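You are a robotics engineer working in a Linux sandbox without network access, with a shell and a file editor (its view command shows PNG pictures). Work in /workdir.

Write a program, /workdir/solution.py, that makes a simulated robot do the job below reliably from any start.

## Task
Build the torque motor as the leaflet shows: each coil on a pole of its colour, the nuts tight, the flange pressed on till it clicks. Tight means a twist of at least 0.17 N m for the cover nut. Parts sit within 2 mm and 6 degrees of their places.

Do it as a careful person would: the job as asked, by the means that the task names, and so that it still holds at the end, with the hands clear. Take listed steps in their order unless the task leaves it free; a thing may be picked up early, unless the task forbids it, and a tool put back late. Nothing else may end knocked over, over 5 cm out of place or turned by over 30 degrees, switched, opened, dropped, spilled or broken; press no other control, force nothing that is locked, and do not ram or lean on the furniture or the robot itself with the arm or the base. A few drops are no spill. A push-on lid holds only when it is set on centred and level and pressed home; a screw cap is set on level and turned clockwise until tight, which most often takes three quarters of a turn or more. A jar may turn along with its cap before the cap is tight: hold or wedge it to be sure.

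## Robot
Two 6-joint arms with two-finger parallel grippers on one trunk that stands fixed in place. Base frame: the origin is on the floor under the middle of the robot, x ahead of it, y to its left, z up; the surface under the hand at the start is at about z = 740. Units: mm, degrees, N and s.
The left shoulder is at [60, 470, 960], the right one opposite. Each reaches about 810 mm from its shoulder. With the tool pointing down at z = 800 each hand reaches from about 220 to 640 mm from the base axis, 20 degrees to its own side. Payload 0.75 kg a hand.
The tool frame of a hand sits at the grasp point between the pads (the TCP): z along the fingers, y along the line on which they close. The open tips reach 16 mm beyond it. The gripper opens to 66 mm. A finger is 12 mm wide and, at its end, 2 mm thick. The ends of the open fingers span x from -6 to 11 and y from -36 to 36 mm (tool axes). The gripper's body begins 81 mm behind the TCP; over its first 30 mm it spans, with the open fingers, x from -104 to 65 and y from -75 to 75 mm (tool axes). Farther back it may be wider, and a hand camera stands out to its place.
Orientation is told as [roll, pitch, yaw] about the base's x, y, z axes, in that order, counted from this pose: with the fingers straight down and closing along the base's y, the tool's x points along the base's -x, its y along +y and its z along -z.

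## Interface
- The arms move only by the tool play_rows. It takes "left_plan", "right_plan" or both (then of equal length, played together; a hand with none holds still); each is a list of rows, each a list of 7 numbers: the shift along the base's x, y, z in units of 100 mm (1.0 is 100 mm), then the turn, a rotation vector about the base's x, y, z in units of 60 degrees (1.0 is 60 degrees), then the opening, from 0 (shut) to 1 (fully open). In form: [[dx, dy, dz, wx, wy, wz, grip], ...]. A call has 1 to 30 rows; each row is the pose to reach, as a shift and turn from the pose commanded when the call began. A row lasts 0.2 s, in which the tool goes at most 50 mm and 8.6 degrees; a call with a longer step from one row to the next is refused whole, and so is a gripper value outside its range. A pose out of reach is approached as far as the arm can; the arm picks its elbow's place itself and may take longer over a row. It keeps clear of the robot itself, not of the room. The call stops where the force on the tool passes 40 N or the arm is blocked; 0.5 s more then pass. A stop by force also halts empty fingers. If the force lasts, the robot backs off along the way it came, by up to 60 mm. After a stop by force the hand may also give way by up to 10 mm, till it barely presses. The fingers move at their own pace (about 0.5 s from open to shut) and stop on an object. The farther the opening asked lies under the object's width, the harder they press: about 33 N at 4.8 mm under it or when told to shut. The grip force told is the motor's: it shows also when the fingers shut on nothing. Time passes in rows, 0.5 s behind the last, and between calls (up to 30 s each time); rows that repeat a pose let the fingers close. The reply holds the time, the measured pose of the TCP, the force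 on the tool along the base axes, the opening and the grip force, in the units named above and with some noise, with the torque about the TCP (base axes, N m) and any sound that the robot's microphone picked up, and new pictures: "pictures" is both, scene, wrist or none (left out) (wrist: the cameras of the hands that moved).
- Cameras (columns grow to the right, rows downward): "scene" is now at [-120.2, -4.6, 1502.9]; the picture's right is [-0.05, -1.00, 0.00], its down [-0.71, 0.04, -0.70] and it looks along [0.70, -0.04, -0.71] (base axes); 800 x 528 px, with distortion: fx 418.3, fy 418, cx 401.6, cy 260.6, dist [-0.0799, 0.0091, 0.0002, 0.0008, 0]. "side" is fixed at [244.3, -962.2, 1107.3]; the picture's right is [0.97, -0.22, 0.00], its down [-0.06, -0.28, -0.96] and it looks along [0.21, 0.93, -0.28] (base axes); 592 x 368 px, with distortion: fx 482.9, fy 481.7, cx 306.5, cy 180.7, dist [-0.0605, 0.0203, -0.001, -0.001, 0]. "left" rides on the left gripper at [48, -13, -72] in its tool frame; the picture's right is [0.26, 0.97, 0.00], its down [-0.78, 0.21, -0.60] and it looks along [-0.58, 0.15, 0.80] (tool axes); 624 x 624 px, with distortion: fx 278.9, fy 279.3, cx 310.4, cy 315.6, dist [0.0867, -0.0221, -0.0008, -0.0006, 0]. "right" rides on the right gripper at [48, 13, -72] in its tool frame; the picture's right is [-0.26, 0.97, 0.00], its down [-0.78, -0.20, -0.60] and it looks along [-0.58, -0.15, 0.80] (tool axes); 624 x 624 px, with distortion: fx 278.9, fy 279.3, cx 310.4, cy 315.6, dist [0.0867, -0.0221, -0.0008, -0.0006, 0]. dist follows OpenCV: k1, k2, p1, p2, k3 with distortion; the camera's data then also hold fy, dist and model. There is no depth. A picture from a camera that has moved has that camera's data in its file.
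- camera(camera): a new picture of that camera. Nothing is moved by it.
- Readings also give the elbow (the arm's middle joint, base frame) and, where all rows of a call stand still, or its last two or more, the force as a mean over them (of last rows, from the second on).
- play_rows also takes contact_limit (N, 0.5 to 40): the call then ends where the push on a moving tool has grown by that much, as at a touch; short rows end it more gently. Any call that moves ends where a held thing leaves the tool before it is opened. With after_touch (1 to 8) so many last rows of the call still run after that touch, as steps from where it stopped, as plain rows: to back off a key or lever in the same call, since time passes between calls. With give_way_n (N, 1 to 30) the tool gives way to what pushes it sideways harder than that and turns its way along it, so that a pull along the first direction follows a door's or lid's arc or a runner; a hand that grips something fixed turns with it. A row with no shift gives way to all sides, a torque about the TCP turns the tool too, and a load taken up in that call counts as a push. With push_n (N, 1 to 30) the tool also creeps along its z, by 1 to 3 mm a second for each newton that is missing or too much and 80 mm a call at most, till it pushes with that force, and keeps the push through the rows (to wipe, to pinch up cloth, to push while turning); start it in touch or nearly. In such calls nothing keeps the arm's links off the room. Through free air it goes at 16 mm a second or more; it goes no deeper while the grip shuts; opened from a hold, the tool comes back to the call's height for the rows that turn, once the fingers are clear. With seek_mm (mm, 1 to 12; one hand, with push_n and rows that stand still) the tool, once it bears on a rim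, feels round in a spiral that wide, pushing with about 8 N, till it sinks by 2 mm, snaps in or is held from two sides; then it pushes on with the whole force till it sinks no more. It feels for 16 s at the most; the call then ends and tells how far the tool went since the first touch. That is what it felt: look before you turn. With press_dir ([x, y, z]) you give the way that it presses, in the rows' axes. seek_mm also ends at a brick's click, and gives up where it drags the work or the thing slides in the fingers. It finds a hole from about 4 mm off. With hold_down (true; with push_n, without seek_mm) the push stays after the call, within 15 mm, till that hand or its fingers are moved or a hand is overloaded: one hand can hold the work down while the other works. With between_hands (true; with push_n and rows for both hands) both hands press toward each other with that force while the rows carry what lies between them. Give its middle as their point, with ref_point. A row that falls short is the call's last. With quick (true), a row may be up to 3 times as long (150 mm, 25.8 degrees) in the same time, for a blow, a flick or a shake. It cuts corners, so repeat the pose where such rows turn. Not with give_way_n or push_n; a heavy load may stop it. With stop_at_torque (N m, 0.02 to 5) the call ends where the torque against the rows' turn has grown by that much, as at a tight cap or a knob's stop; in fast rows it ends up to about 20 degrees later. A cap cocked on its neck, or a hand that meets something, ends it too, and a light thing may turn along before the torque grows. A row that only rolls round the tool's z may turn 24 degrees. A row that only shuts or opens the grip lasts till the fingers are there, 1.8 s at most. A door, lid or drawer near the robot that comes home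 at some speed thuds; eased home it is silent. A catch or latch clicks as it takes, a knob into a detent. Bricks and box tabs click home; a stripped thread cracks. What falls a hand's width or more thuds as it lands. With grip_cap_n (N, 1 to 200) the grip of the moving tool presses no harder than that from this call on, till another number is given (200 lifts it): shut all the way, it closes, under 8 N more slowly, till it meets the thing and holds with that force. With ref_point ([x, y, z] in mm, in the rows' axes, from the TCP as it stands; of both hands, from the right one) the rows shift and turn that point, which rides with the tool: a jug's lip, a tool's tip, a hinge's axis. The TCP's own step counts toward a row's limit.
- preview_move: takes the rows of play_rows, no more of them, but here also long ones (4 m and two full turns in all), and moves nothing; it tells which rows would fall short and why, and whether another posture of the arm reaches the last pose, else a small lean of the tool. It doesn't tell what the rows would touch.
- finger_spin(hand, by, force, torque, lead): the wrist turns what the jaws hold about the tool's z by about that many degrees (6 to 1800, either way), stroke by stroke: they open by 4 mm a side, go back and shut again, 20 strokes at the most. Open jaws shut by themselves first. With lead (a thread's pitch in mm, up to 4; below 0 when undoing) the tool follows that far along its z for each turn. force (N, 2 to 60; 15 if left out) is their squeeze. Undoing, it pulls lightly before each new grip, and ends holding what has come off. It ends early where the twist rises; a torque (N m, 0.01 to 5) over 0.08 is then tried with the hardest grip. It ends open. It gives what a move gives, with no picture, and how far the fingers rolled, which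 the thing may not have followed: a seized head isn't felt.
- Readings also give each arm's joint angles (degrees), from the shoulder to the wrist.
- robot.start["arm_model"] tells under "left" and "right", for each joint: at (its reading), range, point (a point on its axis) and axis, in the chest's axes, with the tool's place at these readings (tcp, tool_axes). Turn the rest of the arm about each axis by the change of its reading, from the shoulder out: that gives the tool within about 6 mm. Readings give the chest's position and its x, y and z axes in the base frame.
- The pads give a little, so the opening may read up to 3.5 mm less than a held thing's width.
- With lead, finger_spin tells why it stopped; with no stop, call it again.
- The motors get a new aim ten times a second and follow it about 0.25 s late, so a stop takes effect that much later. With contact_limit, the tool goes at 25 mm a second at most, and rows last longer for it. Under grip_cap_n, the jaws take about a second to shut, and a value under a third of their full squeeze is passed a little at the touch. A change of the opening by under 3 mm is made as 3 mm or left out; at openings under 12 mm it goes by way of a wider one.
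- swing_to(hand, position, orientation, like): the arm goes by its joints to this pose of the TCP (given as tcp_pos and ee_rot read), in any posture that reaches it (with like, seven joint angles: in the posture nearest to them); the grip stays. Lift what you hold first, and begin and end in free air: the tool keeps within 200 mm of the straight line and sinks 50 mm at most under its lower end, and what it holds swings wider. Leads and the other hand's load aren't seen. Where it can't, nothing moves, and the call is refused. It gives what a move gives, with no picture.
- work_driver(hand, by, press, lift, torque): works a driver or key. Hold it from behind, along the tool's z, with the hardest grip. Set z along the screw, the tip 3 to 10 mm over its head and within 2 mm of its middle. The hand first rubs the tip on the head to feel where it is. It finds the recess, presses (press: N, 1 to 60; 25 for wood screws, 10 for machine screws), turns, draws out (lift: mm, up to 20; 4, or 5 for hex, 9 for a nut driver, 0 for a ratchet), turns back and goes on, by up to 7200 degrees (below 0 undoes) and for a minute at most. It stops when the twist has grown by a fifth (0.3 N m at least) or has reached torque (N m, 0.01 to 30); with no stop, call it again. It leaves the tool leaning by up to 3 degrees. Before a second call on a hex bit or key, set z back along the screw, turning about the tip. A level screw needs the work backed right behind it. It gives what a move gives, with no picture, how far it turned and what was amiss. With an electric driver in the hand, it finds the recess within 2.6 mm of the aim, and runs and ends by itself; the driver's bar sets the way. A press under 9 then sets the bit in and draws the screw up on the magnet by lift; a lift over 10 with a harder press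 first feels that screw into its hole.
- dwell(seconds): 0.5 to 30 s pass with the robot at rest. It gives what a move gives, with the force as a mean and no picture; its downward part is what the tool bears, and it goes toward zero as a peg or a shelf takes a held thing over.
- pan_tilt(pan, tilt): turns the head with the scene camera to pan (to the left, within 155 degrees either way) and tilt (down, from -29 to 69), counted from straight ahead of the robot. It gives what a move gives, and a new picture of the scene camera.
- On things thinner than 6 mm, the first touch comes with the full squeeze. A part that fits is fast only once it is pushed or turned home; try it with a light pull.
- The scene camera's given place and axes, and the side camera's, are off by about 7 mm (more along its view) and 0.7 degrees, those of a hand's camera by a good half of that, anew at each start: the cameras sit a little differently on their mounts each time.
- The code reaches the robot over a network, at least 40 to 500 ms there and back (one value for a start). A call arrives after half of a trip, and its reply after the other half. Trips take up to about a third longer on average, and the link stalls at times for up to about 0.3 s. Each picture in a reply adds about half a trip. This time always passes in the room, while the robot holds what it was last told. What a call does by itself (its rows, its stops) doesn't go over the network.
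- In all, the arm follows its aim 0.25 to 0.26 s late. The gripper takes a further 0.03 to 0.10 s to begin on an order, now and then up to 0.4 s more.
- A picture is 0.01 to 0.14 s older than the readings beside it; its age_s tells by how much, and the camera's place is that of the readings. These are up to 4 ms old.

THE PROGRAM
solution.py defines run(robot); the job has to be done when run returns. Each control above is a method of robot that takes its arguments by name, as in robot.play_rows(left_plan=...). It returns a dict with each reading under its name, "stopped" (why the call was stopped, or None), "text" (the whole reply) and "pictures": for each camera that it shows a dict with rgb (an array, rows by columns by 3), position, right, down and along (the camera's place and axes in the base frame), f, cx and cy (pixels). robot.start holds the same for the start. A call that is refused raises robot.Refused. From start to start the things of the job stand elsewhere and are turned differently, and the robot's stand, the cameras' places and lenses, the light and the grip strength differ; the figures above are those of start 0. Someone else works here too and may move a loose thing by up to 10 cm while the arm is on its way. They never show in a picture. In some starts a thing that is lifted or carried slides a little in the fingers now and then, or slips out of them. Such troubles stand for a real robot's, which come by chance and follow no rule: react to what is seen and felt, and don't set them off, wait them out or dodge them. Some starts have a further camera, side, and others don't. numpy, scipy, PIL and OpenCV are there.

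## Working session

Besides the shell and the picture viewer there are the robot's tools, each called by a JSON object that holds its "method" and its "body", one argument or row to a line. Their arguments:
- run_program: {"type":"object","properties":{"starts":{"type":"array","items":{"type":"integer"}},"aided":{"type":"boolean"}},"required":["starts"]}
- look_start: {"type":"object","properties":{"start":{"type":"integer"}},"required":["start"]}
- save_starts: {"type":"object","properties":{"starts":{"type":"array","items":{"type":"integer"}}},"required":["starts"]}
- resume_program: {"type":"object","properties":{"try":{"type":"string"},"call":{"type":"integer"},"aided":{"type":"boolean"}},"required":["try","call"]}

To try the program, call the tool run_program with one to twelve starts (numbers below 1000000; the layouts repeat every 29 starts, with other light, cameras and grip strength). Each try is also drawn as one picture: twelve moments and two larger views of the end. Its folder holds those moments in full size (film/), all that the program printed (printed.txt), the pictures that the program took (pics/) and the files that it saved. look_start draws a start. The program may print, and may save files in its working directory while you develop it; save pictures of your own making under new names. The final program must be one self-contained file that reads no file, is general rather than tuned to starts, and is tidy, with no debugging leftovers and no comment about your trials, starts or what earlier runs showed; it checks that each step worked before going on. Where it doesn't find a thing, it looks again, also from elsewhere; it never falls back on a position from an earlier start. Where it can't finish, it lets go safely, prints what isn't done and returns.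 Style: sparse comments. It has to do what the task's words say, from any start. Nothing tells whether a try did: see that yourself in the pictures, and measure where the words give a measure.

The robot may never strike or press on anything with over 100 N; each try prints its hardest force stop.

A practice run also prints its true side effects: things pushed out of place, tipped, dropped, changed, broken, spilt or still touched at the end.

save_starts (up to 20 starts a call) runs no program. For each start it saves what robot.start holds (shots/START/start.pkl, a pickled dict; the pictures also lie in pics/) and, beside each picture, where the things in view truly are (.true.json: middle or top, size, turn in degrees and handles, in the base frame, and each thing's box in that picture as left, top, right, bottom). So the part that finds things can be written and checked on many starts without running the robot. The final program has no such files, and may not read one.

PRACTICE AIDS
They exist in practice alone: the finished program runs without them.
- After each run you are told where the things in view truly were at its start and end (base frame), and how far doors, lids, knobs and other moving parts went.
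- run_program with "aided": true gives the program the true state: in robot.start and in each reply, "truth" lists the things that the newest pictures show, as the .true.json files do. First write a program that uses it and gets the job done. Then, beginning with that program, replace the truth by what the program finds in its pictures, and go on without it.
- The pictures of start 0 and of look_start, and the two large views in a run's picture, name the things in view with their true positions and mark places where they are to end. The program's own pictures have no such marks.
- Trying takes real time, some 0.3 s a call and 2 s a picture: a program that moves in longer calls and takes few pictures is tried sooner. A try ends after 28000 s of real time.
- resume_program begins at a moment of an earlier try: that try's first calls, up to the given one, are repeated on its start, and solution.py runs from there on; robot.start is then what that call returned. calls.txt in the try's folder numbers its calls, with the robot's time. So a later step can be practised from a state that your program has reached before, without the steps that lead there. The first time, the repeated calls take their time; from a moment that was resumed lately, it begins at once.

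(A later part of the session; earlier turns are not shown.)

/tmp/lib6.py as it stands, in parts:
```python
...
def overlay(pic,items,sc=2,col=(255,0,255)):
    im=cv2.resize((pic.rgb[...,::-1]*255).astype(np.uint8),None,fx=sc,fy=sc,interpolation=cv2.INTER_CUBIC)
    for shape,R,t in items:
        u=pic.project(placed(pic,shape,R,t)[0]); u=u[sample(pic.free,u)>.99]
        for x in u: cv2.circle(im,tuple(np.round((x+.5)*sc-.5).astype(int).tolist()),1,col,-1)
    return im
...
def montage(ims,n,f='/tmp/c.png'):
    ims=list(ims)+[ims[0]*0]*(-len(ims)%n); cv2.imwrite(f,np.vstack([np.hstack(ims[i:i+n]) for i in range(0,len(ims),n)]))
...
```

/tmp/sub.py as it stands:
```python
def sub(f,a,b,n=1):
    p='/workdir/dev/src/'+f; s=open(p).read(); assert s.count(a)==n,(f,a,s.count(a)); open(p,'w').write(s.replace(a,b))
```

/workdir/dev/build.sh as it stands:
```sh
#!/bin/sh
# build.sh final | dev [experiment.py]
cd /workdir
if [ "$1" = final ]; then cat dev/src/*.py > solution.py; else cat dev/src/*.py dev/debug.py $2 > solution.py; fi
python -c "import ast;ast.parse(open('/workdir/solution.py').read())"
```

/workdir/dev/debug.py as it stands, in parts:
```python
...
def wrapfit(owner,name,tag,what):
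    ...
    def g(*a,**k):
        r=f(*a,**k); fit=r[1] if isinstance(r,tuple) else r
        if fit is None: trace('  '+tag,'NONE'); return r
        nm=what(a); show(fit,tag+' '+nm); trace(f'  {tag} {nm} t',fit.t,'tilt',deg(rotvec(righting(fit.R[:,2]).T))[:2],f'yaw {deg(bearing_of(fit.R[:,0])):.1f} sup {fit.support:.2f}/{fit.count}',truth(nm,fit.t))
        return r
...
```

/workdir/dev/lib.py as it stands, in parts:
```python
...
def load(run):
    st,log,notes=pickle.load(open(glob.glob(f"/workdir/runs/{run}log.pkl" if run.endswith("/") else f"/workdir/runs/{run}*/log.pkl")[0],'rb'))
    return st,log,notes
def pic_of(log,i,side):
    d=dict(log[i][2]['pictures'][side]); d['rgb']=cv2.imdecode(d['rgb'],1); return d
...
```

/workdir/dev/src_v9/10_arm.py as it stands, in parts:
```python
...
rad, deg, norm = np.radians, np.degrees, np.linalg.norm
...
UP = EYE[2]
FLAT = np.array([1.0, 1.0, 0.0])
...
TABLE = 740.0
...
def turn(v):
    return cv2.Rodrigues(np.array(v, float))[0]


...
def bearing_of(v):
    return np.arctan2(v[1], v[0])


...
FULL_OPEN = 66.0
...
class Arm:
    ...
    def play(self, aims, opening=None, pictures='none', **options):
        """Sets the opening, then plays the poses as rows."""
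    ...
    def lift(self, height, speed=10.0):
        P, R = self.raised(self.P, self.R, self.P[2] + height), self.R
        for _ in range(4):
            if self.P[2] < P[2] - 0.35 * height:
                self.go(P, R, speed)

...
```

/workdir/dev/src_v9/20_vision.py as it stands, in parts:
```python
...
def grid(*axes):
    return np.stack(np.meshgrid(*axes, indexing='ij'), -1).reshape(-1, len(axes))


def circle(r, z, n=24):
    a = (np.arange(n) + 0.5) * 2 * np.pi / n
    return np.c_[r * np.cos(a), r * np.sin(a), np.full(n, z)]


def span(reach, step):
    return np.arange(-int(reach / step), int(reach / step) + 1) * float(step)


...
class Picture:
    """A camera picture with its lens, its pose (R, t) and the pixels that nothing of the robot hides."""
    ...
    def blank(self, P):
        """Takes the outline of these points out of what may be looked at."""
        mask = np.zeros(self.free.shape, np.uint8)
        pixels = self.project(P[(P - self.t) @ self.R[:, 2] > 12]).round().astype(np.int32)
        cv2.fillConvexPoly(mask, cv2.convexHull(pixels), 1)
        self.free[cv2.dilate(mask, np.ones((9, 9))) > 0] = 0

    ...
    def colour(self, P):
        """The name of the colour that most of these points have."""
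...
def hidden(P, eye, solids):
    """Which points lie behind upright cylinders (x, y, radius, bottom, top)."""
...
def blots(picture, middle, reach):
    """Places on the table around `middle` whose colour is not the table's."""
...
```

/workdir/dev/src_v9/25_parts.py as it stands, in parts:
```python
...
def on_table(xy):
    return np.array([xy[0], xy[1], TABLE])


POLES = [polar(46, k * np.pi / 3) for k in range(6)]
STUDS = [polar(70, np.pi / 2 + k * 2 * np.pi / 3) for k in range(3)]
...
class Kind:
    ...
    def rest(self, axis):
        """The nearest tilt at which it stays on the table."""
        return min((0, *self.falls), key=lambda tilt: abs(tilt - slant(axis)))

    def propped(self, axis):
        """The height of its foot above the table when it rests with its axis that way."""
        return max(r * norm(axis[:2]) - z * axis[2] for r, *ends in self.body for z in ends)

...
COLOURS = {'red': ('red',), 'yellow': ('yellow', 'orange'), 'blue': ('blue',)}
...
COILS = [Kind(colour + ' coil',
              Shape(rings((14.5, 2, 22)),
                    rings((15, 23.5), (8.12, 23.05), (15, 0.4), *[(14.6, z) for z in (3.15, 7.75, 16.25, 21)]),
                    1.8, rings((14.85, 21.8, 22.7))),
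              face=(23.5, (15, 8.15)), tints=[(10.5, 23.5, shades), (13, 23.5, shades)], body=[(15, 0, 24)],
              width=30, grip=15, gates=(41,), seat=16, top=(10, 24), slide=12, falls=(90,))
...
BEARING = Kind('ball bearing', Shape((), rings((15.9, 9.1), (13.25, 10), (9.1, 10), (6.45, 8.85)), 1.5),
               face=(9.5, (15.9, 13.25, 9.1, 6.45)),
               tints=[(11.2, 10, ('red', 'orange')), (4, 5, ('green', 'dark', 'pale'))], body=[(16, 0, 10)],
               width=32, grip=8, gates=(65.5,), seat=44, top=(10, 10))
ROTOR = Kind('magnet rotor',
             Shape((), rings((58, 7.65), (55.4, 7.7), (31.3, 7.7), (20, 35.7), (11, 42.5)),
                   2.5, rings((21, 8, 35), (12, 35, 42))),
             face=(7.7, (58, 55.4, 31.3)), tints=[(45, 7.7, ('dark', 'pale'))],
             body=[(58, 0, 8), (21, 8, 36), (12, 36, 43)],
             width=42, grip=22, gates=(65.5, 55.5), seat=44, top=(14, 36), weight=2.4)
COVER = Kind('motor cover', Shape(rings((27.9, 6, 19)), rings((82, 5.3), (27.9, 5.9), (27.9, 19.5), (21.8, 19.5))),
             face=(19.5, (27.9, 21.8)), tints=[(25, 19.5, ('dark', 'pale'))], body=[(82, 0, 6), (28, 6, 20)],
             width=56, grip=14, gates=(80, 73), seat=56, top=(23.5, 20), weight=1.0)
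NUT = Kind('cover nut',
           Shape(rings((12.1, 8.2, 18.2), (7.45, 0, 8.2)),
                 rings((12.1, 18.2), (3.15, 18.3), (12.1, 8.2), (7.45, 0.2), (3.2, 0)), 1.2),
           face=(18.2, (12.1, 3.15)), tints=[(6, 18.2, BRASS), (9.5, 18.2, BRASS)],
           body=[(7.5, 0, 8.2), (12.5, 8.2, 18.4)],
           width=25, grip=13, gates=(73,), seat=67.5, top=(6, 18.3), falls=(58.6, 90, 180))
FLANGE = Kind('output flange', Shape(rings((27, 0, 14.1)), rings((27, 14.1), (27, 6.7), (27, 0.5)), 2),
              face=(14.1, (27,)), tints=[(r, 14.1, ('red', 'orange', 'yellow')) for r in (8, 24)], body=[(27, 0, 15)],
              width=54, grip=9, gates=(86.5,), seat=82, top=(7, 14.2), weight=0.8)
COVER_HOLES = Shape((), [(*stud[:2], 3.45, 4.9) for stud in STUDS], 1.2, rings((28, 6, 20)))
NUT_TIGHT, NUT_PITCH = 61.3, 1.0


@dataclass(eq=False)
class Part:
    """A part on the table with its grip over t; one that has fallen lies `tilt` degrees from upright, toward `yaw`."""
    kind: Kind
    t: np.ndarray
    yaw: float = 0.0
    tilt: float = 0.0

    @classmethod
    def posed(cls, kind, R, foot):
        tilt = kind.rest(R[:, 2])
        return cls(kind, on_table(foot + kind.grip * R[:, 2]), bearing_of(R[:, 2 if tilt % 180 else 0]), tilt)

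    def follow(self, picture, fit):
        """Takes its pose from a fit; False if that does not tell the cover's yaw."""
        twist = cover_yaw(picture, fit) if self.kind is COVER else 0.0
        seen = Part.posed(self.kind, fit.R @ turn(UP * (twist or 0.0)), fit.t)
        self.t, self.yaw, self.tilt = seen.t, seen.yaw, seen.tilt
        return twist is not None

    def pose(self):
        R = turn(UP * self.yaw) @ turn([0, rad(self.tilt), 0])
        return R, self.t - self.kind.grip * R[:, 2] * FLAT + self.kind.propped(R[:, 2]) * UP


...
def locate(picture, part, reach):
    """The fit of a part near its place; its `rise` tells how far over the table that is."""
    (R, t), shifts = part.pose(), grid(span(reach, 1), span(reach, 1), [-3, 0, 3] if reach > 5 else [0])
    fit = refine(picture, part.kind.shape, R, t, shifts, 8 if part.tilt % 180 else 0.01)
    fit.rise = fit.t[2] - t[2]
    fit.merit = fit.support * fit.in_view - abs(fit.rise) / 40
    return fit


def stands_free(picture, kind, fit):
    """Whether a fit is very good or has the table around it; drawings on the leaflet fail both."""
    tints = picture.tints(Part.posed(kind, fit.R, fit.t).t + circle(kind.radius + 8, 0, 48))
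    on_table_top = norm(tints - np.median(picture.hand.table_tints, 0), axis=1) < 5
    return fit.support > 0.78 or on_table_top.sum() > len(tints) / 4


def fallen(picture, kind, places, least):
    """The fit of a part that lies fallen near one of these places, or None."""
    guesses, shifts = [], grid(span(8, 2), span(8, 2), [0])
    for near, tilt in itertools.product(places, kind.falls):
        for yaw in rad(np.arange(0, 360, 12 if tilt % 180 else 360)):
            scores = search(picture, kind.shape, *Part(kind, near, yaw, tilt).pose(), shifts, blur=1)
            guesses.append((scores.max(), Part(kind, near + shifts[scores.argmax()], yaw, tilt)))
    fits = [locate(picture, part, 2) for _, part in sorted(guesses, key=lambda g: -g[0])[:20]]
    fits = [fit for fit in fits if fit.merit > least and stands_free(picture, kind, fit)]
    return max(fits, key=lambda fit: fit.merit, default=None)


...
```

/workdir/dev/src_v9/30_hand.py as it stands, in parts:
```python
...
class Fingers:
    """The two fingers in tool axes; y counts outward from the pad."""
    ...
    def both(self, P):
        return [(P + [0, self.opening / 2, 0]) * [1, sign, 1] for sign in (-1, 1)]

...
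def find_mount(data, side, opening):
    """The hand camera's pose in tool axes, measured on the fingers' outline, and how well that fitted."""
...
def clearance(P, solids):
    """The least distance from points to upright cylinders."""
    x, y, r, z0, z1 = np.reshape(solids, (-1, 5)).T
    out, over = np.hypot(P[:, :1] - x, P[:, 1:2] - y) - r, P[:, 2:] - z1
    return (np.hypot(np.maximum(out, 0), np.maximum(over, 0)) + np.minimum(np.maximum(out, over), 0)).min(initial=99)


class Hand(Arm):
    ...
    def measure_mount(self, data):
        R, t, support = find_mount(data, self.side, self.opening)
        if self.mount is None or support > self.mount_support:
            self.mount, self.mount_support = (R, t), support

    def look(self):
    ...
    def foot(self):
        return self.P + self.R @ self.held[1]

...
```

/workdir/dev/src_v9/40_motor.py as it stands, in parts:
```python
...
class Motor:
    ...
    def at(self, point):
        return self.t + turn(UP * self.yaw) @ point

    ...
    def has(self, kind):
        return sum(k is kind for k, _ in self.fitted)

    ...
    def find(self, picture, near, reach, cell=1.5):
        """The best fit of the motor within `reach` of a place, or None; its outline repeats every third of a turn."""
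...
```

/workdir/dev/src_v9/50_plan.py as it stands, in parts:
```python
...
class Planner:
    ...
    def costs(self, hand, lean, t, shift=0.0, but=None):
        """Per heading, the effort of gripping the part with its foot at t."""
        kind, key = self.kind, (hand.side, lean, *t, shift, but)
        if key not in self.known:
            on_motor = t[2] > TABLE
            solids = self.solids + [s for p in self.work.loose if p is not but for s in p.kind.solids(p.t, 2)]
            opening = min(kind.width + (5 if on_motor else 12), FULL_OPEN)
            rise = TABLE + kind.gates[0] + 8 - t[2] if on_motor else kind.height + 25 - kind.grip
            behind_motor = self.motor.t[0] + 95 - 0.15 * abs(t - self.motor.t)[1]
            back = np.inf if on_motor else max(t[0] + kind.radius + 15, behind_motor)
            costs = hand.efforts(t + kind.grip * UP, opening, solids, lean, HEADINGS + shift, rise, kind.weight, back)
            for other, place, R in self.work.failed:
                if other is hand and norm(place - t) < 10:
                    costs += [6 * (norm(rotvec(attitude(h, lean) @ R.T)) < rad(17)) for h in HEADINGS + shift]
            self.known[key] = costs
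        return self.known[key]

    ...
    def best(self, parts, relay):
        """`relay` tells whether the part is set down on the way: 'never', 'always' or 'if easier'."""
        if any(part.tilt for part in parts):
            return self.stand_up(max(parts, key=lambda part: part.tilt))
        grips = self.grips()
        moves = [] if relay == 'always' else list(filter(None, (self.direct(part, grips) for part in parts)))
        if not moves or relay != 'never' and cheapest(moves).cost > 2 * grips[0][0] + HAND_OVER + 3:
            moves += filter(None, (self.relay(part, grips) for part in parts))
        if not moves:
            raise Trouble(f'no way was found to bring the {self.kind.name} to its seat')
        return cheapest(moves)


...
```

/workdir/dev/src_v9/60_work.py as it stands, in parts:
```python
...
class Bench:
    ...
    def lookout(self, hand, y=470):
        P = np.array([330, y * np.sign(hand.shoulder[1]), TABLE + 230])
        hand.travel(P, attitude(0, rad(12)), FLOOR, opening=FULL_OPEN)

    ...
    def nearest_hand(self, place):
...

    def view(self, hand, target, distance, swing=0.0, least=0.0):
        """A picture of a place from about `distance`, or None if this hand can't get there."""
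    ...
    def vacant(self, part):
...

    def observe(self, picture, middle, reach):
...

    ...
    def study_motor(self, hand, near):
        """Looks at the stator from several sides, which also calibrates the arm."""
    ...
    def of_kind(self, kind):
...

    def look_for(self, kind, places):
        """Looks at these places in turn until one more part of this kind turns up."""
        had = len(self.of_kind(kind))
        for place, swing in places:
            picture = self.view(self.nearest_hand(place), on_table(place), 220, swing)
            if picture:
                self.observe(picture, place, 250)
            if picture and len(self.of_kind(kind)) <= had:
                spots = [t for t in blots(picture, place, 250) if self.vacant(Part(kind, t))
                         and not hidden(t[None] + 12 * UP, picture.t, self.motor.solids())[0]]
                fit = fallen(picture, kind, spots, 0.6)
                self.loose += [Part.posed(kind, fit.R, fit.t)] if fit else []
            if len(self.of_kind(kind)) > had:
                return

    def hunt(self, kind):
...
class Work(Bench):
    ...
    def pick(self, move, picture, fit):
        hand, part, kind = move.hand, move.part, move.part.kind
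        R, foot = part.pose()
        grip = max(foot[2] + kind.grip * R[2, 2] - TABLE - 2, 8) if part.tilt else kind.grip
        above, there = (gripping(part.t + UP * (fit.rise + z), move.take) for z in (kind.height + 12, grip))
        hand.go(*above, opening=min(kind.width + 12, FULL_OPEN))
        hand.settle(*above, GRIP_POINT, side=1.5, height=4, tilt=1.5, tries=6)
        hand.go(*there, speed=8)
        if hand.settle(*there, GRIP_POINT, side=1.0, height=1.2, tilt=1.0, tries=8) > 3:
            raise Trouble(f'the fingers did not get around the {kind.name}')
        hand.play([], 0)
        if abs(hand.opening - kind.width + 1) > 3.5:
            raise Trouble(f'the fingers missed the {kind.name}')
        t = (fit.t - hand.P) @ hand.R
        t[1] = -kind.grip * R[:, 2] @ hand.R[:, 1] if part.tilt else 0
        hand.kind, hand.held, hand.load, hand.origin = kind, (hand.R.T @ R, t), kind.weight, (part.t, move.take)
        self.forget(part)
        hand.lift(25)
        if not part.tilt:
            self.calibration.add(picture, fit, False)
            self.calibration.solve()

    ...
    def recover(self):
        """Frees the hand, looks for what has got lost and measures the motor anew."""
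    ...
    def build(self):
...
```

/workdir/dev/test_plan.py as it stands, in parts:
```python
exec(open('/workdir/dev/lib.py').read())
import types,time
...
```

View /tmp/m.png

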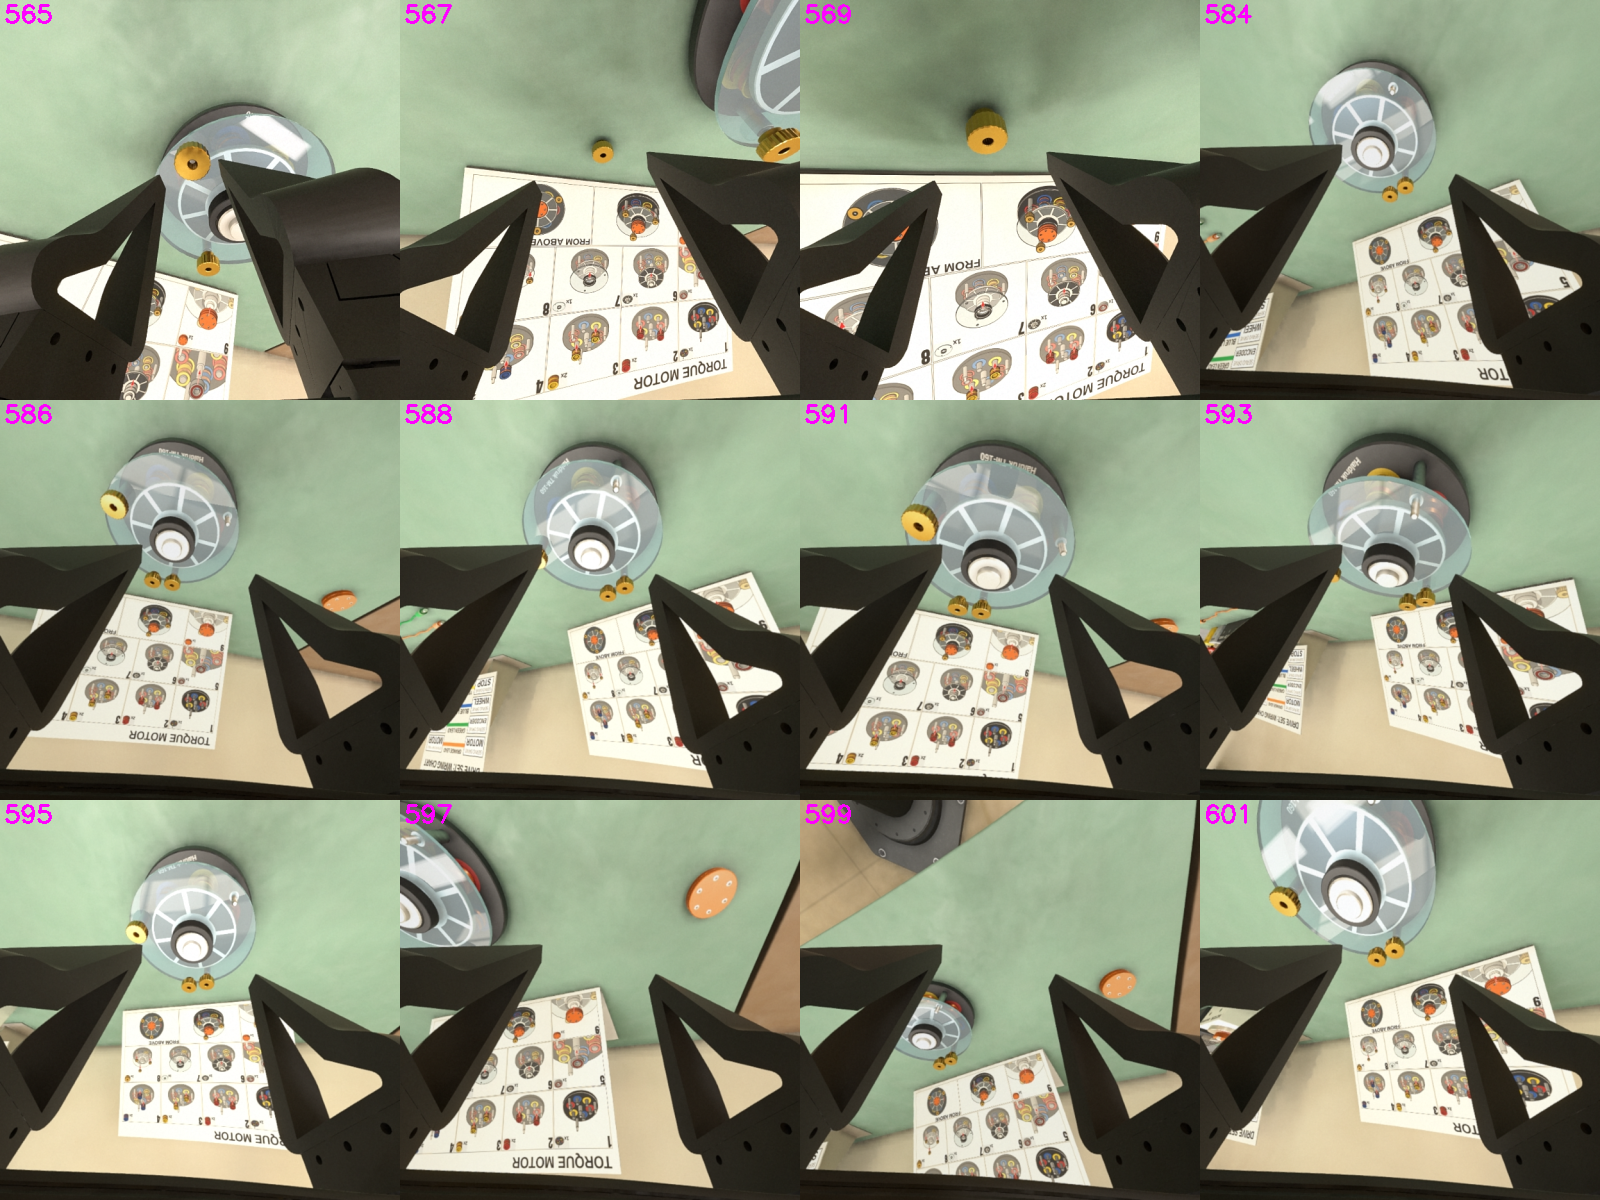

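```bash
cd /workdir; python - <<'E'
exec(open('/tmp/sub.py').read())
f='25_parts.py'
sub(f,"NUT_TIGHT, NUT_PITCH = 61.3, 1.0\n","NUT_TIGHT, NUT_PITCH = 61.3, 1.0\nON_COVER = TABLE + NUT_TIGHT\n")
sub(f,'''    """A part on the table with its grip over t; one that has fallen lies `tilt` degrees from upright, toward `yaw`."""''',
'''    """A loose part with its grip over t; one that has fallen lies `tilt` degrees from upright, toward `yaw`."""''')
sub(f,'''        tilt = kind.rest(R[:, 2])
        return cls(kind, on_table(foot + kind.grip * R[:, 2]), bearing_of(R[:, 2 if tilt % 180 else 0]), tilt)
''','''        tilt = kind.rest(R[:, 2])
        level = min((TABLE, ON_COVER), key=lambda z: abs(z + kind.propped(R[:, 2]) - foot[2]))
        t = (foot + kind.grip * R[:, 2]) * FLAT + level * UP
        return cls(kind, t, bearing_of(R[:, 2 if tilt % 180 else 0]), tilt)
''')
sub(f,'''its `rise` tells how far over the table that is."""''','''its `rise` tells how much higher than expected that is."""''')
sub(f,'''    """Whether a fit is very good or has the table around it; drawings on the leaflet fail both."""
    tints = picture.tints(Part.posed(kind, fit.R, fit.t).t + circle(kind.radius + 8, 0, 48))
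    on_table_top = norm(tints - np.median(picture.hand.table_tints, 0), axis=1) < 5
    return fit.support > 0.78 or on_table_top.sum() > len(tints) / 4
''','''    """Whether a fit is very good, on the cover or has the table around it, unlike the drawings on the leaflet."""
    t = Part.posed(kind, fit.R, fit.t).t
    tints = picture.tints(t + circle(kind.radius + 8, 0, 48))
    on_table_top = norm(tints - np.median(picture.hand.table_tints, 0), axis=1) < 5
    return fit.support > 0.78 or t[2] == ON_COVER or on_table_top.sum() > len(tints) / 4
''')
sub(f,'''def fallen(picture, kind, places, least):
    """The fit of a part that lies fallen near one of these places, or None."""''','''def fallen(picture, kind, places, least, tilts=None):
    """The fit of a part that lies fallen near one of these places, or None."""''')
sub(f,"itertools.product(places, kind.falls):","itertools.product(places, tilts or kind.falls):")
f='50_plan.py'
sub(f,'''        """Per heading, the effort of gripping the part with its foot at t."""''','''        """Per heading, the effort of gripping a part with its foot at t: the loose part `but`, or else on a seat."""''')
sub(f,"            on_motor = t[2] > TABLE\n","            on_seat = but is None\n")
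sub(f,"if on_motor else","if on_seat else",3)
sub(f,'''        if any(part.tilt for part in parts):
            return self.stand_up''','''        parts = [part for part in parts if part.t[2] == ON_COVER] or parts
        if any(part.tilt for part in parts):
            return self.stand_up''')
f='60_work.py'
sub(f,'''    def look_for(self, kind, places):
        """Looks at these places in turn until one more part of this kind turns up."""
        had = len(self.of_kind(kind))
        for place, swing in places:
            picture = self.view(self.nearest_hand(place), on_table(place), 220, swing)
            if picture:
                self.observe(picture, place, 250)
            if picture and len(self.of_kind(kind)) <= had:
                spots = [t for t in blots(picture, place, 250) if self.vacant(Part(kind, t))
                         and not hidden(t[None] + 12 * UP, picture.t, self.motor.solids())[0]]
                fit = fallen(picture, kind, spots, 0.6)
                self.loose += [Part.posed(kind, fit.R, fit.t)] if fit else []
            if len(self.of_kind(kind)) > had:
                return
''','''    def search_cover(self, picture):
        """Notes a nut that has fallen onto the cover."""
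        solids = self.motor.solids() + [solid for part in self.loose for solid in part.kind.solids(part.t)]
        spots = [self.motor.at(p) for p in grid(span(80, 8), span(80, 8), [NUT_TIGHT]) if norm(p[:2]) < COVER.radius]
        spots = [t for t in spots if clearance(t[None] + 11 * UP, solids) > 9
                 and picture.colour(t + circle(4, 13)) in COLOURS['yellow']]
        fit = fallen(picture, NUT, spots, 0.6, (0, *NUT.falls))
        self.loose += [Part.posed(NUT, fit.R, fit.t)] if fit else []

    def search_table(self, picture, kind, place):
        """Notes a part that lies fallen on the table."""
        spots = [t for t in blots(picture, place, 250) if self.vacant(Part(kind, t))
                 and not hidden(t[None] + 12 * UP, picture.t, self.motor.solids())[0]]
        fit = fallen(picture, kind, spots, 0.6)
        self.loose += [Part.posed(kind, fit.R, fit.t)] if fit else []

    def look_for(self, kind, places):
        """Looks at these places in turn until one more part of this kind turns up."""
        had = len(self.of_kind(kind))
        for place, swing in places:
            picture = self.view(self.nearest_hand(place), on_table(place), 220, swing)
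            if picture is None:
                continue
            if kind is NUT and self.motor.has(COVER):
                self.search_cover(picture)
            if len(self.of_kind(kind)) <= had:
                self.observe(picture, place, 250)
            if len(self.of_kind(kind)) <= had:
                self.search_table(picture, kind, place)
            if len(self.of_kind(kind)) > had:
                return
''')
sub(f,"kind.grip * R[2, 2] - TABLE - 2, 8)","kind.grip * R[2, 2] - part.t[2] - 2, 8)")
sub(f,'''        if not part.tilt:
            self.calibration.add''','''        if not part.tilt and part.t[2] == TABLE:
            self.calibration.add''')
E
cat > /tmp/cov.py <<'E'
exec(open('/workdir/dev/lib.py').read())
import json,types,time
st=pickle.load(open('/workdir/shots/27/start.pkl','rb'))
w=Work(types.SimpleNamespace(start=st)); w.calibration.places.append(np.r_[501,3,rad(-83)])
for k in range(6): w.motor.votes[k,k%3]=1
w.motor.fitted=[(COILS[k%3],POLES[k]+16*UP) for k in range(6)]+[(BEARING,44*UP),(ROTOR,44*UP),(COVER,56*UP)]
for s in STUDS:
    p=w.motor.at(s); print(p)
    if norm(p[:2]-[459,58])>10: w.motor.fitted.append((NUT,s+NUT_TIGHT*UP))
for n in sys.argv[1:]:
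    f=glob.glob(f'/workdir/runs/036_start143/pics/{n}_*.png')[0]; side=f.split('_')[-1][:-4]; d=json.load(open(f[:-4]+'.json')); d['rgb']=cv2.imread(f)[...,::-1].copy()
    hand=w.hands[side=='right']; pic=Picture(d); R0,t0=pic.R,pic.t
    pic.R,pic.t,_=find_mount(d,side,66); Fingers(66).blank(pic); pic.R,pic.t=R0,t0; pic.hand=hand
    fit=w.motor.find(pic,w.motor.t,110)
    if not fit: print(n,'no motor'); continue
    T=turn(UP*w.motor.yaw)@fit.R.T; pic.R,pic.t=T@pic.R,T@(pic.t-fit.t)+w.motor.t
    hand.table_tints+=list(pic.tints(w.motor.t+circle(100,0,48)))
    w.loose=[]; t0=time.time(); w.search_cover(pic); a=[(p.t,p.tilt) for p in w.loose]; dt=time.time()-t0
    w.search_cover(pic); b=len(w.loose)
    w.observe(pic,w.motor.t,250); c=[(p.kind.name,p.t) for p in w.loose[b:]]
    w.loose=[]; w.search_table(pic,NUT,w.motor.t)
    print(n,f'sup {fit.support:.2f}',a,f'{dt:.1f}s','again',b,'scan',c,'table',[(p.t,p.tilt) for p in w.loose],flush=True)
E
python /tmp/cov.py 584 586 588 591 593 595 599 601 603 605 607 610 612 614
```

```text
[570.48  11.53 740.  ]
[458.87  58.9  740.  ]
[473.65 -61.44 740.  ]
584 sup 0.69 [(array([574.95, -18.86, 801.3 ]), 0)] 0.8s again 1 scan [] table []
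586 sup 0.66 [(array([575.47, -18.11, 801.3 ]), 0)] 0.8s again 1 scan [] table []
588 sup 0.73 [(array([575.04, -18.78, 801.3 ]), 0)] 0.8s again 1 scan [] table []
591 sup 0.66 [(array([574.11, -17.82, 801.3 ]), 0)] 0.9s again 1 scan [] table []
593 no motor
595 sup 0.62 [(array([575.6 , -18.83, 801.3 ]), 0)] 0.8s again 1 scan [] table []
599 no motor
601 no motor
603 sup 0.73 [] 0.0s again 0 scan [] table []
605 no motor
607 no motor
610 sup 0.70 [] 0.0s again 0 scan [] table []
612 no motor
614 no motor
```

```bash
cd /workdir; cat > /tmp/cov2.py <<'E'
exec(open('/workdir/dev/lib.py').read())
import json,types,time,os
tot=bad=0
for d in sorted(glob.glob('/workdir/runs/035_*')):
    run=os.path.basename(d)+'/'; st,log,notes=load(run); robot=types.SimpleNamespace(start=st)
    class _In(pickle.Unpickler):
        def persistent_load(self,p): return robot if p[0]=='robot' else globals()[p[1]] if p[0]=='class' else next(k for k in COILS+[BEARING,ROTOR,COVER,NUT,FLANGE] if k.name==p[1])
    snaps=sorted(int(f.split('_')[-1][:-4]) for f in glob.glob(d+'/snap_*.pkl'))
    for s,e in zip(snaps,snaps[1:]+[10**6]):
        w=_In(open(f'{d}/snap_{s}.pkl','rb')).load()
        if not w.motor.has(COVER): continue
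        before=[n for n in notes if n[0]<=s and n[2]][-1:]; after=[]
        for n in notes:
            if s<n[0]<e and n[2]:
                if n[1].startswith('held'): break
                after.append(n)
        for n in {n[2]:n for n in before+after}.values():
            i,side=n[2]; pic=Picture(pic_of(log,i,side)); hand=w.hands[side=='right']; pic.hand=hand
            pic.R,pic.t=hand.mount; Fingers(log[i][2][side+'_opening']).blank(pic); pic.R,pic.t=n[6],n[7]
            old=list(w.loose); w.search_cover(pic); tot+=1
            if len(w.loose)>len(old): bad+=1; print(run,s,i,n[1],w.loose[-1].t-w.motor.t,w.loose[-1].tilt)
            w.loose=old
print(tot,bad)
E
python /tmp/cov2.py; sed -n 510,526p runs/036_start143/calls.txt | tr '\n' ';'
```

```text
035_start102/ 344 348 locate cover nut [72.7 46.8 61.3] 58.6
035_start114/ 398 401 locate cover nut [72.95 -1.34 61.3 ] 0
035_start117/ 585 588 fallen [89.37  3.2  61.3 ] 58.6
035_start127/ 327 328 fallen [ 68.11 -10.76  61.3 ] 90
035_start127/ 944 949 locate output flange [-31.74  36.88  61.3 ] 0
035_start131/ 544 547 fallen [33.72 51.57 61.3 ] 90
035_start131/ 683 710 find motor stator [87.29 -8.82 61.3 ] 90
035_start131/ 683 727 find motor stator [85.81 -9.59 61.3 ] 90
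035_start131/ 683 744 find motor stator [ 81.04 -11.51  61.3 ] 58.6
035_start131/ 683 761 find motor stator [ 81.75 -10.86  61.3 ] 58.6
035_start131/ 683 778 find motor stator [ 86.44 -10.01  61.3 ] 90
161 11
510 1006.7 s play_rows;511 1007.6 s play_rows;512 1013.1 s play_rows;513 1014.0 s play_rows;514 1015.7 s play_rows;515 1016.6 s play_rows;516 1017.9 s play_rows;517 1018.7 s play_rows;518 1019.8 s play_rows;519 1021.1 s play_rows;520 1024.7 s play_rows;521 1025.6 s swing_to;522 1026.5 s play_rows;523 1027.6 s play_rows;524 1029.3 s play_rows;525 1033.8 s play_rows;526 1034.7 s swing_to;
```

```bash
cd /workdir; cat > /tmp/exp.py <<'E'

def experiment(robot):
    w=Work(robot) if 'arm_model' in robot.start else None
    LINK[0]=w.link
    for hand in w.hands[::-1]:
        hand.play([],FULL_OPEN); hand.lift(40); w.lookout(hand); hand.look(); hand.measure_mount(w.link.reading['pictures'][hand.side])
    w.calibration.places.append(np.r_[501,3,rad(-83)])
    for k in range(6): w.motor.votes[k,k%3]=1
    w.motor.fitted=[(COILS[k%3],POLES[k]+16*UP) for k in range(6)]+[(BEARING,44*UP),(ROTOR,44*UP),(COVER,56*UP)]+[(NUT,STUDS[k]+NUT_TIGHT*UP) for k in (0,2)]
    for hand in w.hands: w.study_motor(hand,w.motor.t)
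    w.loose=[Part(FLANGE,on_table((583,353)))]
    w.table_edge=np.array([(340,-260),(670,-310),(680,-90),(610,370),(365,340)],np.float32)
    w.done=11; w.busy=w.hands[1]
    w.recover()
    w.build()
E
dev/build.sh dev /tmp/exp.py; python - <<'E'
import json,glob
for n in ('567','569','584'):
    print(n,json.load(open(glob.glob(f'/workdir/runs/036_start143/pics/{n}_*.json')[0]))['position'])
E
ls runs/036_start143/pics | grep png | grep -n -E "^(565|567|569|584)_"; grep -n -E "stop|left the" runs/036_start143/calls.txt | head
```

```text
567 [524.5, -161.4, 910.4]
569 [572.3, -123.4, 829.9]
584 [416.4, 92.5, 1019.9]
108:565_right.png
109:567_right.png
110:569_right.png
111:584_left.png
```

```bash
cd /workdir; python - <<'E'
s=open('/tmp/cov2.py').read()
s=s.replace("tot=bad=0","""tot=bad=0; LAST=[None]; ims=[]
_f=fallen
def fallen(*a):
    LAST[0]=_f(*a); return LAST[0]""")
s=s.replace("w.loose[-1].tilt)","w.loose[-1].tilt,f'merit {LAST[0].merit:.2f} sup {LAST[0].support:.2f} rise {LAST[0].rise:.1f} dist {norm(pic.t-LAST[0].t):.0f}'); ims.append(cut(pic,overlay(pic,[(NUT.shape,LAST[0].R,LAST[0].t)]),LAST[0].t,45,300))")
s+="montage(ims,4) if ims else 0\n"
open('/tmp/cov2.py','w').write(s)
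s=open('/tmp/cov.py').read()
s=s.replace("for n in sys.argv[1:]:","""_f=fallen
def fallen(*a):
    r=_f(*a)
    if r: print(f'  merit {r.merit:.2f} sup {r.support:.2f} rise {r.rise:.1f}')
    return r
for n in sys.argv[1:]:""")
open('/tmp/cov.py','w').write(s)
E
python /tmp/cov2.py & python /tmp/cov.py 584 586 588 591 595 618 620 622 624 626 628 631 633 635 > /tmp/c1.txt; wait; cat /tmp/c1.txt
```

```text
035_start102/ 344 348 locate cover nut [72.7 46.8 61.3] 58.6 merit 0.70 sup 0.71 rise 0.4 dist 208
035_start114/ 398 401 locate cover nut [72.95 -1.34 61.3 ] 0 merit 0.72 sup 0.75 rise -1.2 dist 339
035_start117/ 585 588 fallen [89.37  3.2  61.3 ] 58.6 merit 0.60 sup 0.61 rise -0.4 dist 434
035_start127/ 327 328 fallen [ 68.11 -10.76  61.3 ] 90 merit 0.64 sup 0.65 rise -0.6 dist 425
035_start127/ 944 949 locate output flange [-31.74  36.88  61.3 ] 0 merit 0.81 sup 0.82 rise 0.4 dist 302
035_start131/ 544 547 fallen [33.72 51.57 61.3 ] 90 merit 0.67 sup 0.67 rise -0.0 dist 478
035_start131/ 683 710 find motor stator [87.29 -8.82 61.3 ] 90 merit 0.67 sup 0.69 rise -0.9 dist 270
035_start131/ 683 727 find motor stator [85.81 -9.59 61.3 ] 90 merit 0.64 sup 0.65 rise -0.6 dist 245
035_start131/ 683 744 find motor stator [ 81.04 -11.51  61.3 ] 58.6 merit 0.63 sup 0.65 rise 0.7 dist 263
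035_start131/ 683 761 find motor stator [ 81.75 -10.86  61.3 ] 58.6 merit 0.65 sup 0.66 rise 0.2 dist 265
035_start131/ 683 778 find motor stator [ 86.44 -10.01  61.3 ] 90 merit 0.64 sup 0.66 rise -0.9 dist 270
161 11
[570.48  11.53 740.  ]
[458.87  58.9  740.  ]
[473.65 -61.44 740.  ]
  merit 0.90 sup 0.94 rise -1.6
584 sup 0.69 [(array([574.95, -18.86, 801.3 ]), 0)] 0.8s again 1 scan [] table []
  merit 0.89 sup 0.92 rise -1.3
586 sup 0.66 [(array([575.47, -18.11, 801.3 ]), 0)] 0.8s again 1 scan [] table []
  merit 0.87 sup 0.90 rise -1.2
588 sup 0.73 [(array([575.04, -18.78, 801.3 ]), 0)] 0.9s again 1 scan [] table []
  merit 0.92 sup 0.92 rise -0.0
591 sup 0.66 [(array([574.11, -17.82, 801.3 ]), 0)] 1.0s again 1 scan [] table []
  merit 0.89 sup 0.94 rise -2.1
595 sup 0.62 [(array([575.6 , -18.83, 801.3 ]), 0)] 0.8s again 1 scan [] table []
618 no motor
620 no motor
622 no motor
624 sup 0.75 [] 0.0s again 0 scan [] table []
626 no motor
628 no motor
631 sup 0.69 [] 0.0s again 0 scan [] table []
633 no motor
635 no motor
```

View /tmp/c.png

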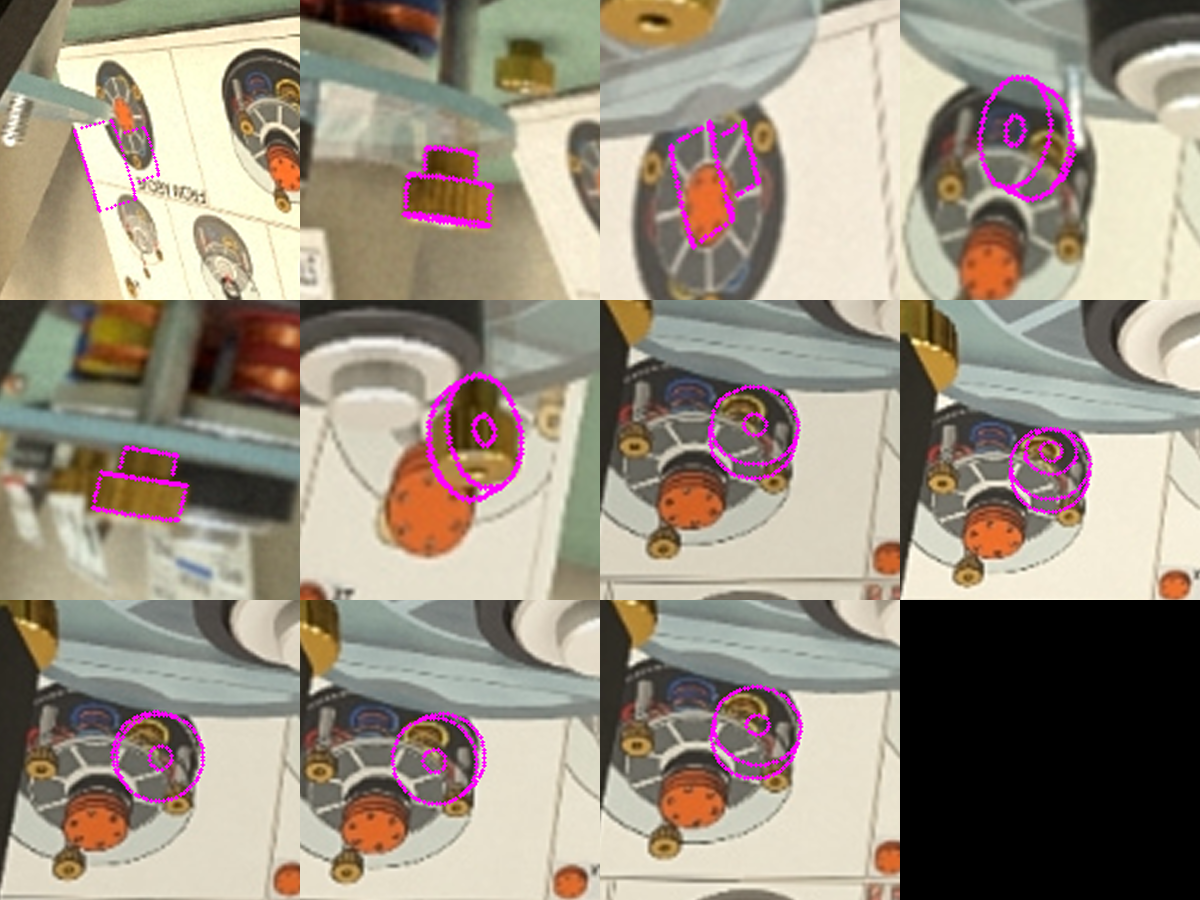

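```bash
cd /workdir; python - <<'E'
exec(open('/tmp/sub.py').read())
sub('25_parts.py','''    """Whether a fit is very good, on the cover or has the table around it, unlike the drawings on the leaflet."""
    t = Part.posed(kind, fit.R, fit.t).t
    tints = picture.tints(t + circle(kind.radius + 8, 0, 48))
    on_table_top = norm(tints - np.median(picture.hand.table_tints, 0), axis=1) < 5
    return fit.support > 0.78 or t[2] == ON_COVER or on_table_top.sum() > len(tints) / 4
''','''    """Whether a fit is very good or has the table around it; drawings on the leaflet fail both."""
    tints = picture.tints(Part.posed(kind, fit.R, fit.t).t + circle(kind.radius + 8, 0, 48))
    on_table_top = norm(tints - np.median(picture.hand.table_tints, 0), axis=1) < 5
    return fit.support > 0.78 or on_table_top.sum() > len(tints) / 4
''')
sub('60_work.py',"fallen(picture, NUT, spots, 0.6, (0, *NUT.falls))","fallen(picture, NUT, spots, 0.75, (0, *NUT.falls))")
E
python /tmp/cov2.py; dev/build.sh dev /tmp/exp.py
```

```text
035_start127/ 944 949 locate output flange [-31.74  36.88  61.3 ] 0 merit 0.81 sup 0.82 rise 0.4 dist 302
161 1
```

```bash
cd /workdir; python - <<'E'
s=open('/tmp/exp.py').read()
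s=s.replace("""    w=Work(robot) if 'arm_model' in robot.start else None
""","""    if 'arm_model' not in robot.start: robot.start['arm_model']=pickle.load(open('/workdir/shots/27/start.pkl','rb'))['arm_model']; print('model from shots')
    robot.start['pictures']={c:robot.camera(camera=c)['pictures'][c] for c in ('left','right')}
    w=Work(robot)
""")
open('/tmp/exp.py','w').write(s)
E
dev/build.sh dev /tmp/exp.py
```

```text
(no output)
```

{"method": "resume_program", "body": {
  "try": "runs/036_start143",
  "call": 524,
  "aided": false
}}

```text
start 143: the program ran to its end; ended at 1419 s after 170 calls; force stops 1, the hardest at 40 N; side effects: none; picture: runs/037_start143/film.png
truly, at the start (base frame, mm): motor stator middle [501.0, 2.0, 776.0], turned -84.0 degrees; red coil middle [376.0, -52.0, 752.0], turned -166.0 degrees; yellow coil middle [379.0, 328.0, 752.0], turned 37.0 degrees; blue coil middle [624.0, 181.0, 752.0], turned 41.0 degrees; red coil middle [395.0, 209.0, 752.0], turned -6.0 degrees; yellow coil middle [483.0, 296.0, 752.0], turned 34.0 degrees; blue coil middle [374.0, 64.0, 752.0], turned -89.0 degrees; ball bearing middle [479.0, 163.0, 745.0], turned -102.0 degrees; magnet rotor middle [394.0, -223.0, 761.0], turned 164.0 degrees; motor cover middle [583.0, -230.0, 750.0], turned 175.0 degrees; output flange middle [583.0, 353.0, 747.0], turned -1.0 degrees; cover nut middle [656.0, -97.0, 749.0], turned 60.0 degrees; cover nut middle [449.0, 224.0, 749.0], turned -4.0 degrees; cover nut middle [555.0, 129.0, 749.0], turned -25.0 degrees
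truly, at the end (base frame, mm): motor stator middle [500.0, 3.0, 776.0], turned -82.0 degrees; red coil middle [507.0, -42.0, 768.0], turned -174.0 degrees; yellow coil middle [543.0, -14.0, 768.0], turned 79.0 degrees; blue coil middle [536.0, 31.0, 768.0], turned 22.0 degrees; red coil middle [494.0, 49.0, 768.0], turned -4.0 degrees; yellow coil middle [458.0, 21.0, 768.0], turned 5.0 degrees; blue coil middle [464.0, -25.0, 768.0], turned -68.0 degrees; ball bearing middle [500.0, 3.0, 789.0], turned -81.0 degrees; magnet rotor middle [500.0, 4.0, 805.0], turned -134.0 degrees; motor cover middle [501.0, 3.0, 806.0], turned 158.0 degrees; output flange middle [500.0, 4.0, 828.0], turned -11.0 degrees; cover nut middle [457.0, 59.0, 810.0], turned 24.0 degrees; cover nut middle [474.0, -62.0, 810.0], turned -8.0 degrees; cover nut middle [569.0, 13.0, 810.0], turned -28.0 degrees; green plug middle [480.0, -518.0, 747.0], turned 1.0 degrees; yellow plug middle [380.0, -618.0, 747.0], turned 1.0 degrees
```

```bash
cd /workdir; grep -v -E "rolled|settle|find motor" runs/037_start143/out.txt | cut -c1-190 | head -50
```

```text
[14 1055s]   find NONE
[23 1080s]   find NONE
[34 1103s]   fallen cover nut [563.39 -20.24] 0 0 merit 0.95 
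[44 1127s] ===== cover nut
[44 1127s]   plan cover nut right lean 34 take 60 give 50 cost 25.2 [563.39 -20.24] seat [-60.62 -35.     0.  ] cpu 2.3
[46 1134s]   confirm cover nut right True [563.39 -20.24] [ 0.53 -0.71]
[46 1134s]   plan cover nut right lean 34 take 60 give 50 cost 25.1 [563.92 -20.95] seat [-60.62 -35.     0.  ] cpu 2.3
[48 1140s]   locate cover nut t [564.46 -20.08 802.26] tilt [ 0.52 -0.46] yaw -0.0 sup 0.88/139 
[54 1149s]   held cover nut t [450.26  54.43 840.92] tilt [ 0.96 -0.44] yaw -10.2 sup 0.89/93 
[54 1149s]   sight motor stator t [490.99  -1.8  741.15] tilt [-0.46  0.33] yaw -82.4 sup 0.76/289 
[56 1151s]   held cover nut t [448.93  53.52 821.85] tilt [ 0.77 -0.68] yaw -10.2 sup 0.91/93 
[56 1151s]   sight motor stator t [491.49  -1.49 740.95] tilt [-0.45  0.25] yaw -82.3 sup 0.62/246 
[64 1159s]     hover 73 [-0.2   0.9  76.19] 
[65 1160s]     press 7.2 [ 0.21  0.49 71.94] 
[66 1160s]     press 5.9 [-0.37  0.17 67.53] 
[66 1160s]     enter 73 [-0.37  0.17 67.53] True
[66 1160s]     sink [-0.37  0.17 67.53] 
[67 1161s]   held cover nut t [449.39  55.06 808.06] tilt [ 0.24 -0.83] yaw -9.8 sup 0.88/93 
[67 1161s]     run [-0.57  0.49 67.37] True
[71 1166s]   sight motor stator t [490.81  -1.68 741.62] tilt [-0.41  0.33] yaw -82.2 sup 0.69/254 
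[71 1166s] measured cover nut 67.5 [-0.41  0.8  -0.43] tilt 1.0 sup 0.89/138
[71 1166s] stroke left 0 [ 73.22 -86.78]
[74 1178s]   sight motor stator t [491.34   0.84 738.82] tilt [-0.16 -0.19] yaw -82.2 sup 0.64/366 
[74 1178s] measured cover nut 67.5 [-0.4   0.4  -0.31] tilt 1.7 sup 0.88/120
[121 1356s] STOPPED stopped in row 4 (left hand): the torque grew by the amount asked; the commanded pose is now the measured one
[124 1360s] STOPPED stopped in row 4 (left hand): the torque grew by the amount asked; the commanded pose is now the measured one
[128 1364s]   sight motor stator t [490.12   2.27 738.79] tilt [ 0.22 -0.01] yaw -82.0 sup 0.57/243 
[128 1364s] measured cover nut 61.3 [-0.49  0.05 -0.31] tilt 2.2 sup 0.91/120
[128 1364s] ===== output flange
[128 1364s]   plan output flange left lean 22 take -40 give -50 cost 15.8 [583. 353.] seat [0. 0. 0.] cpu 0.2
[130 1369s]   confirm output flange left True [583. 353.] [-9.42  1.54]
[130 1369s]   plan output flange left lean 22 take -40 give -50 cost 15.8 [573.58 354.54] seat [0. 0. 0.] cpu 0.2
[132 1374s]   locate output flange t [572.92 353.96 738.27] tilt [-0.41 -0.42] yaw 0.0 sup 0.92/166 
[139 1385s]   held output flange t [489.15   2.27 842.94] tilt [-0.93 -1.2 ] yaw -9.9 sup 0.90/133 
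[139 1385s]   sight motor stator t [488.26   2.75 740.04] tilt [-0.28 -0.08] yaw -82.1 sup 0.67/249 
[141 1387s]   held output flange t [487.06   3.67 834.96] tilt [-0.2  -0.13] yaw -9.9 sup 0.89/133 
[141 1387s]   sight motor stator t [488.08   3.12 740.19] tilt [-0.32 -0.11] yaw -82.1 sup 0.67/217 
[149 1395s]     hover 86.5 [ 0.22  0.8  89.29] 
[150 1396s]     press 6.8 [-0.49 -0.22 85.65] 
[151 1396s]     press 6.2 [-0.45 -0.12 85.44] 
[152 1398s]     press 8.9 [-0.68 -0.2  81.58] 
[152 1398s]     enter 86.5 [-0.68 -0.2  81.58] True
[152 1398s]     sink [-0.68 -0.2  81.58] 
[153 1398s]   held output flange t [487.45   4.3  822.04] tilt [0.34 0.38] yaw -9.9 sup 0.87/133 
[153 1398s]     run [-0.78 -0.36 81.85] True
[157 1403s]   sight motor stator t [488.9    2.71 740.73] tilt [-0.36 -0.26] yaw -82.1 sup 0.68/282 
[157 1403s] measured output flange 82.0 [-0.78 -0.29 -0.62] tilt 0.3 sup 0.89/166
[158 1404s]   sight motor stator t [488.9    3.32 740.28] tilt [-0.26 -0.12] yaw -81.8 sup 0.68/283 
[158 1404s] measured output flange 82.0 [-0.76 -0.31 -0.62] tilt 0.2 sup 0.88/166
[164 1411s] REPLY {'heard': 'snap'}
```

```bash
cd /workdir; cp -r dev/src dev/src_v10; dev/build.sh dev; df -h /workdir | tail -1; du -sh runs
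```

```text
/dev/vda        252G   12G   70G  15% /
11G	runs
```

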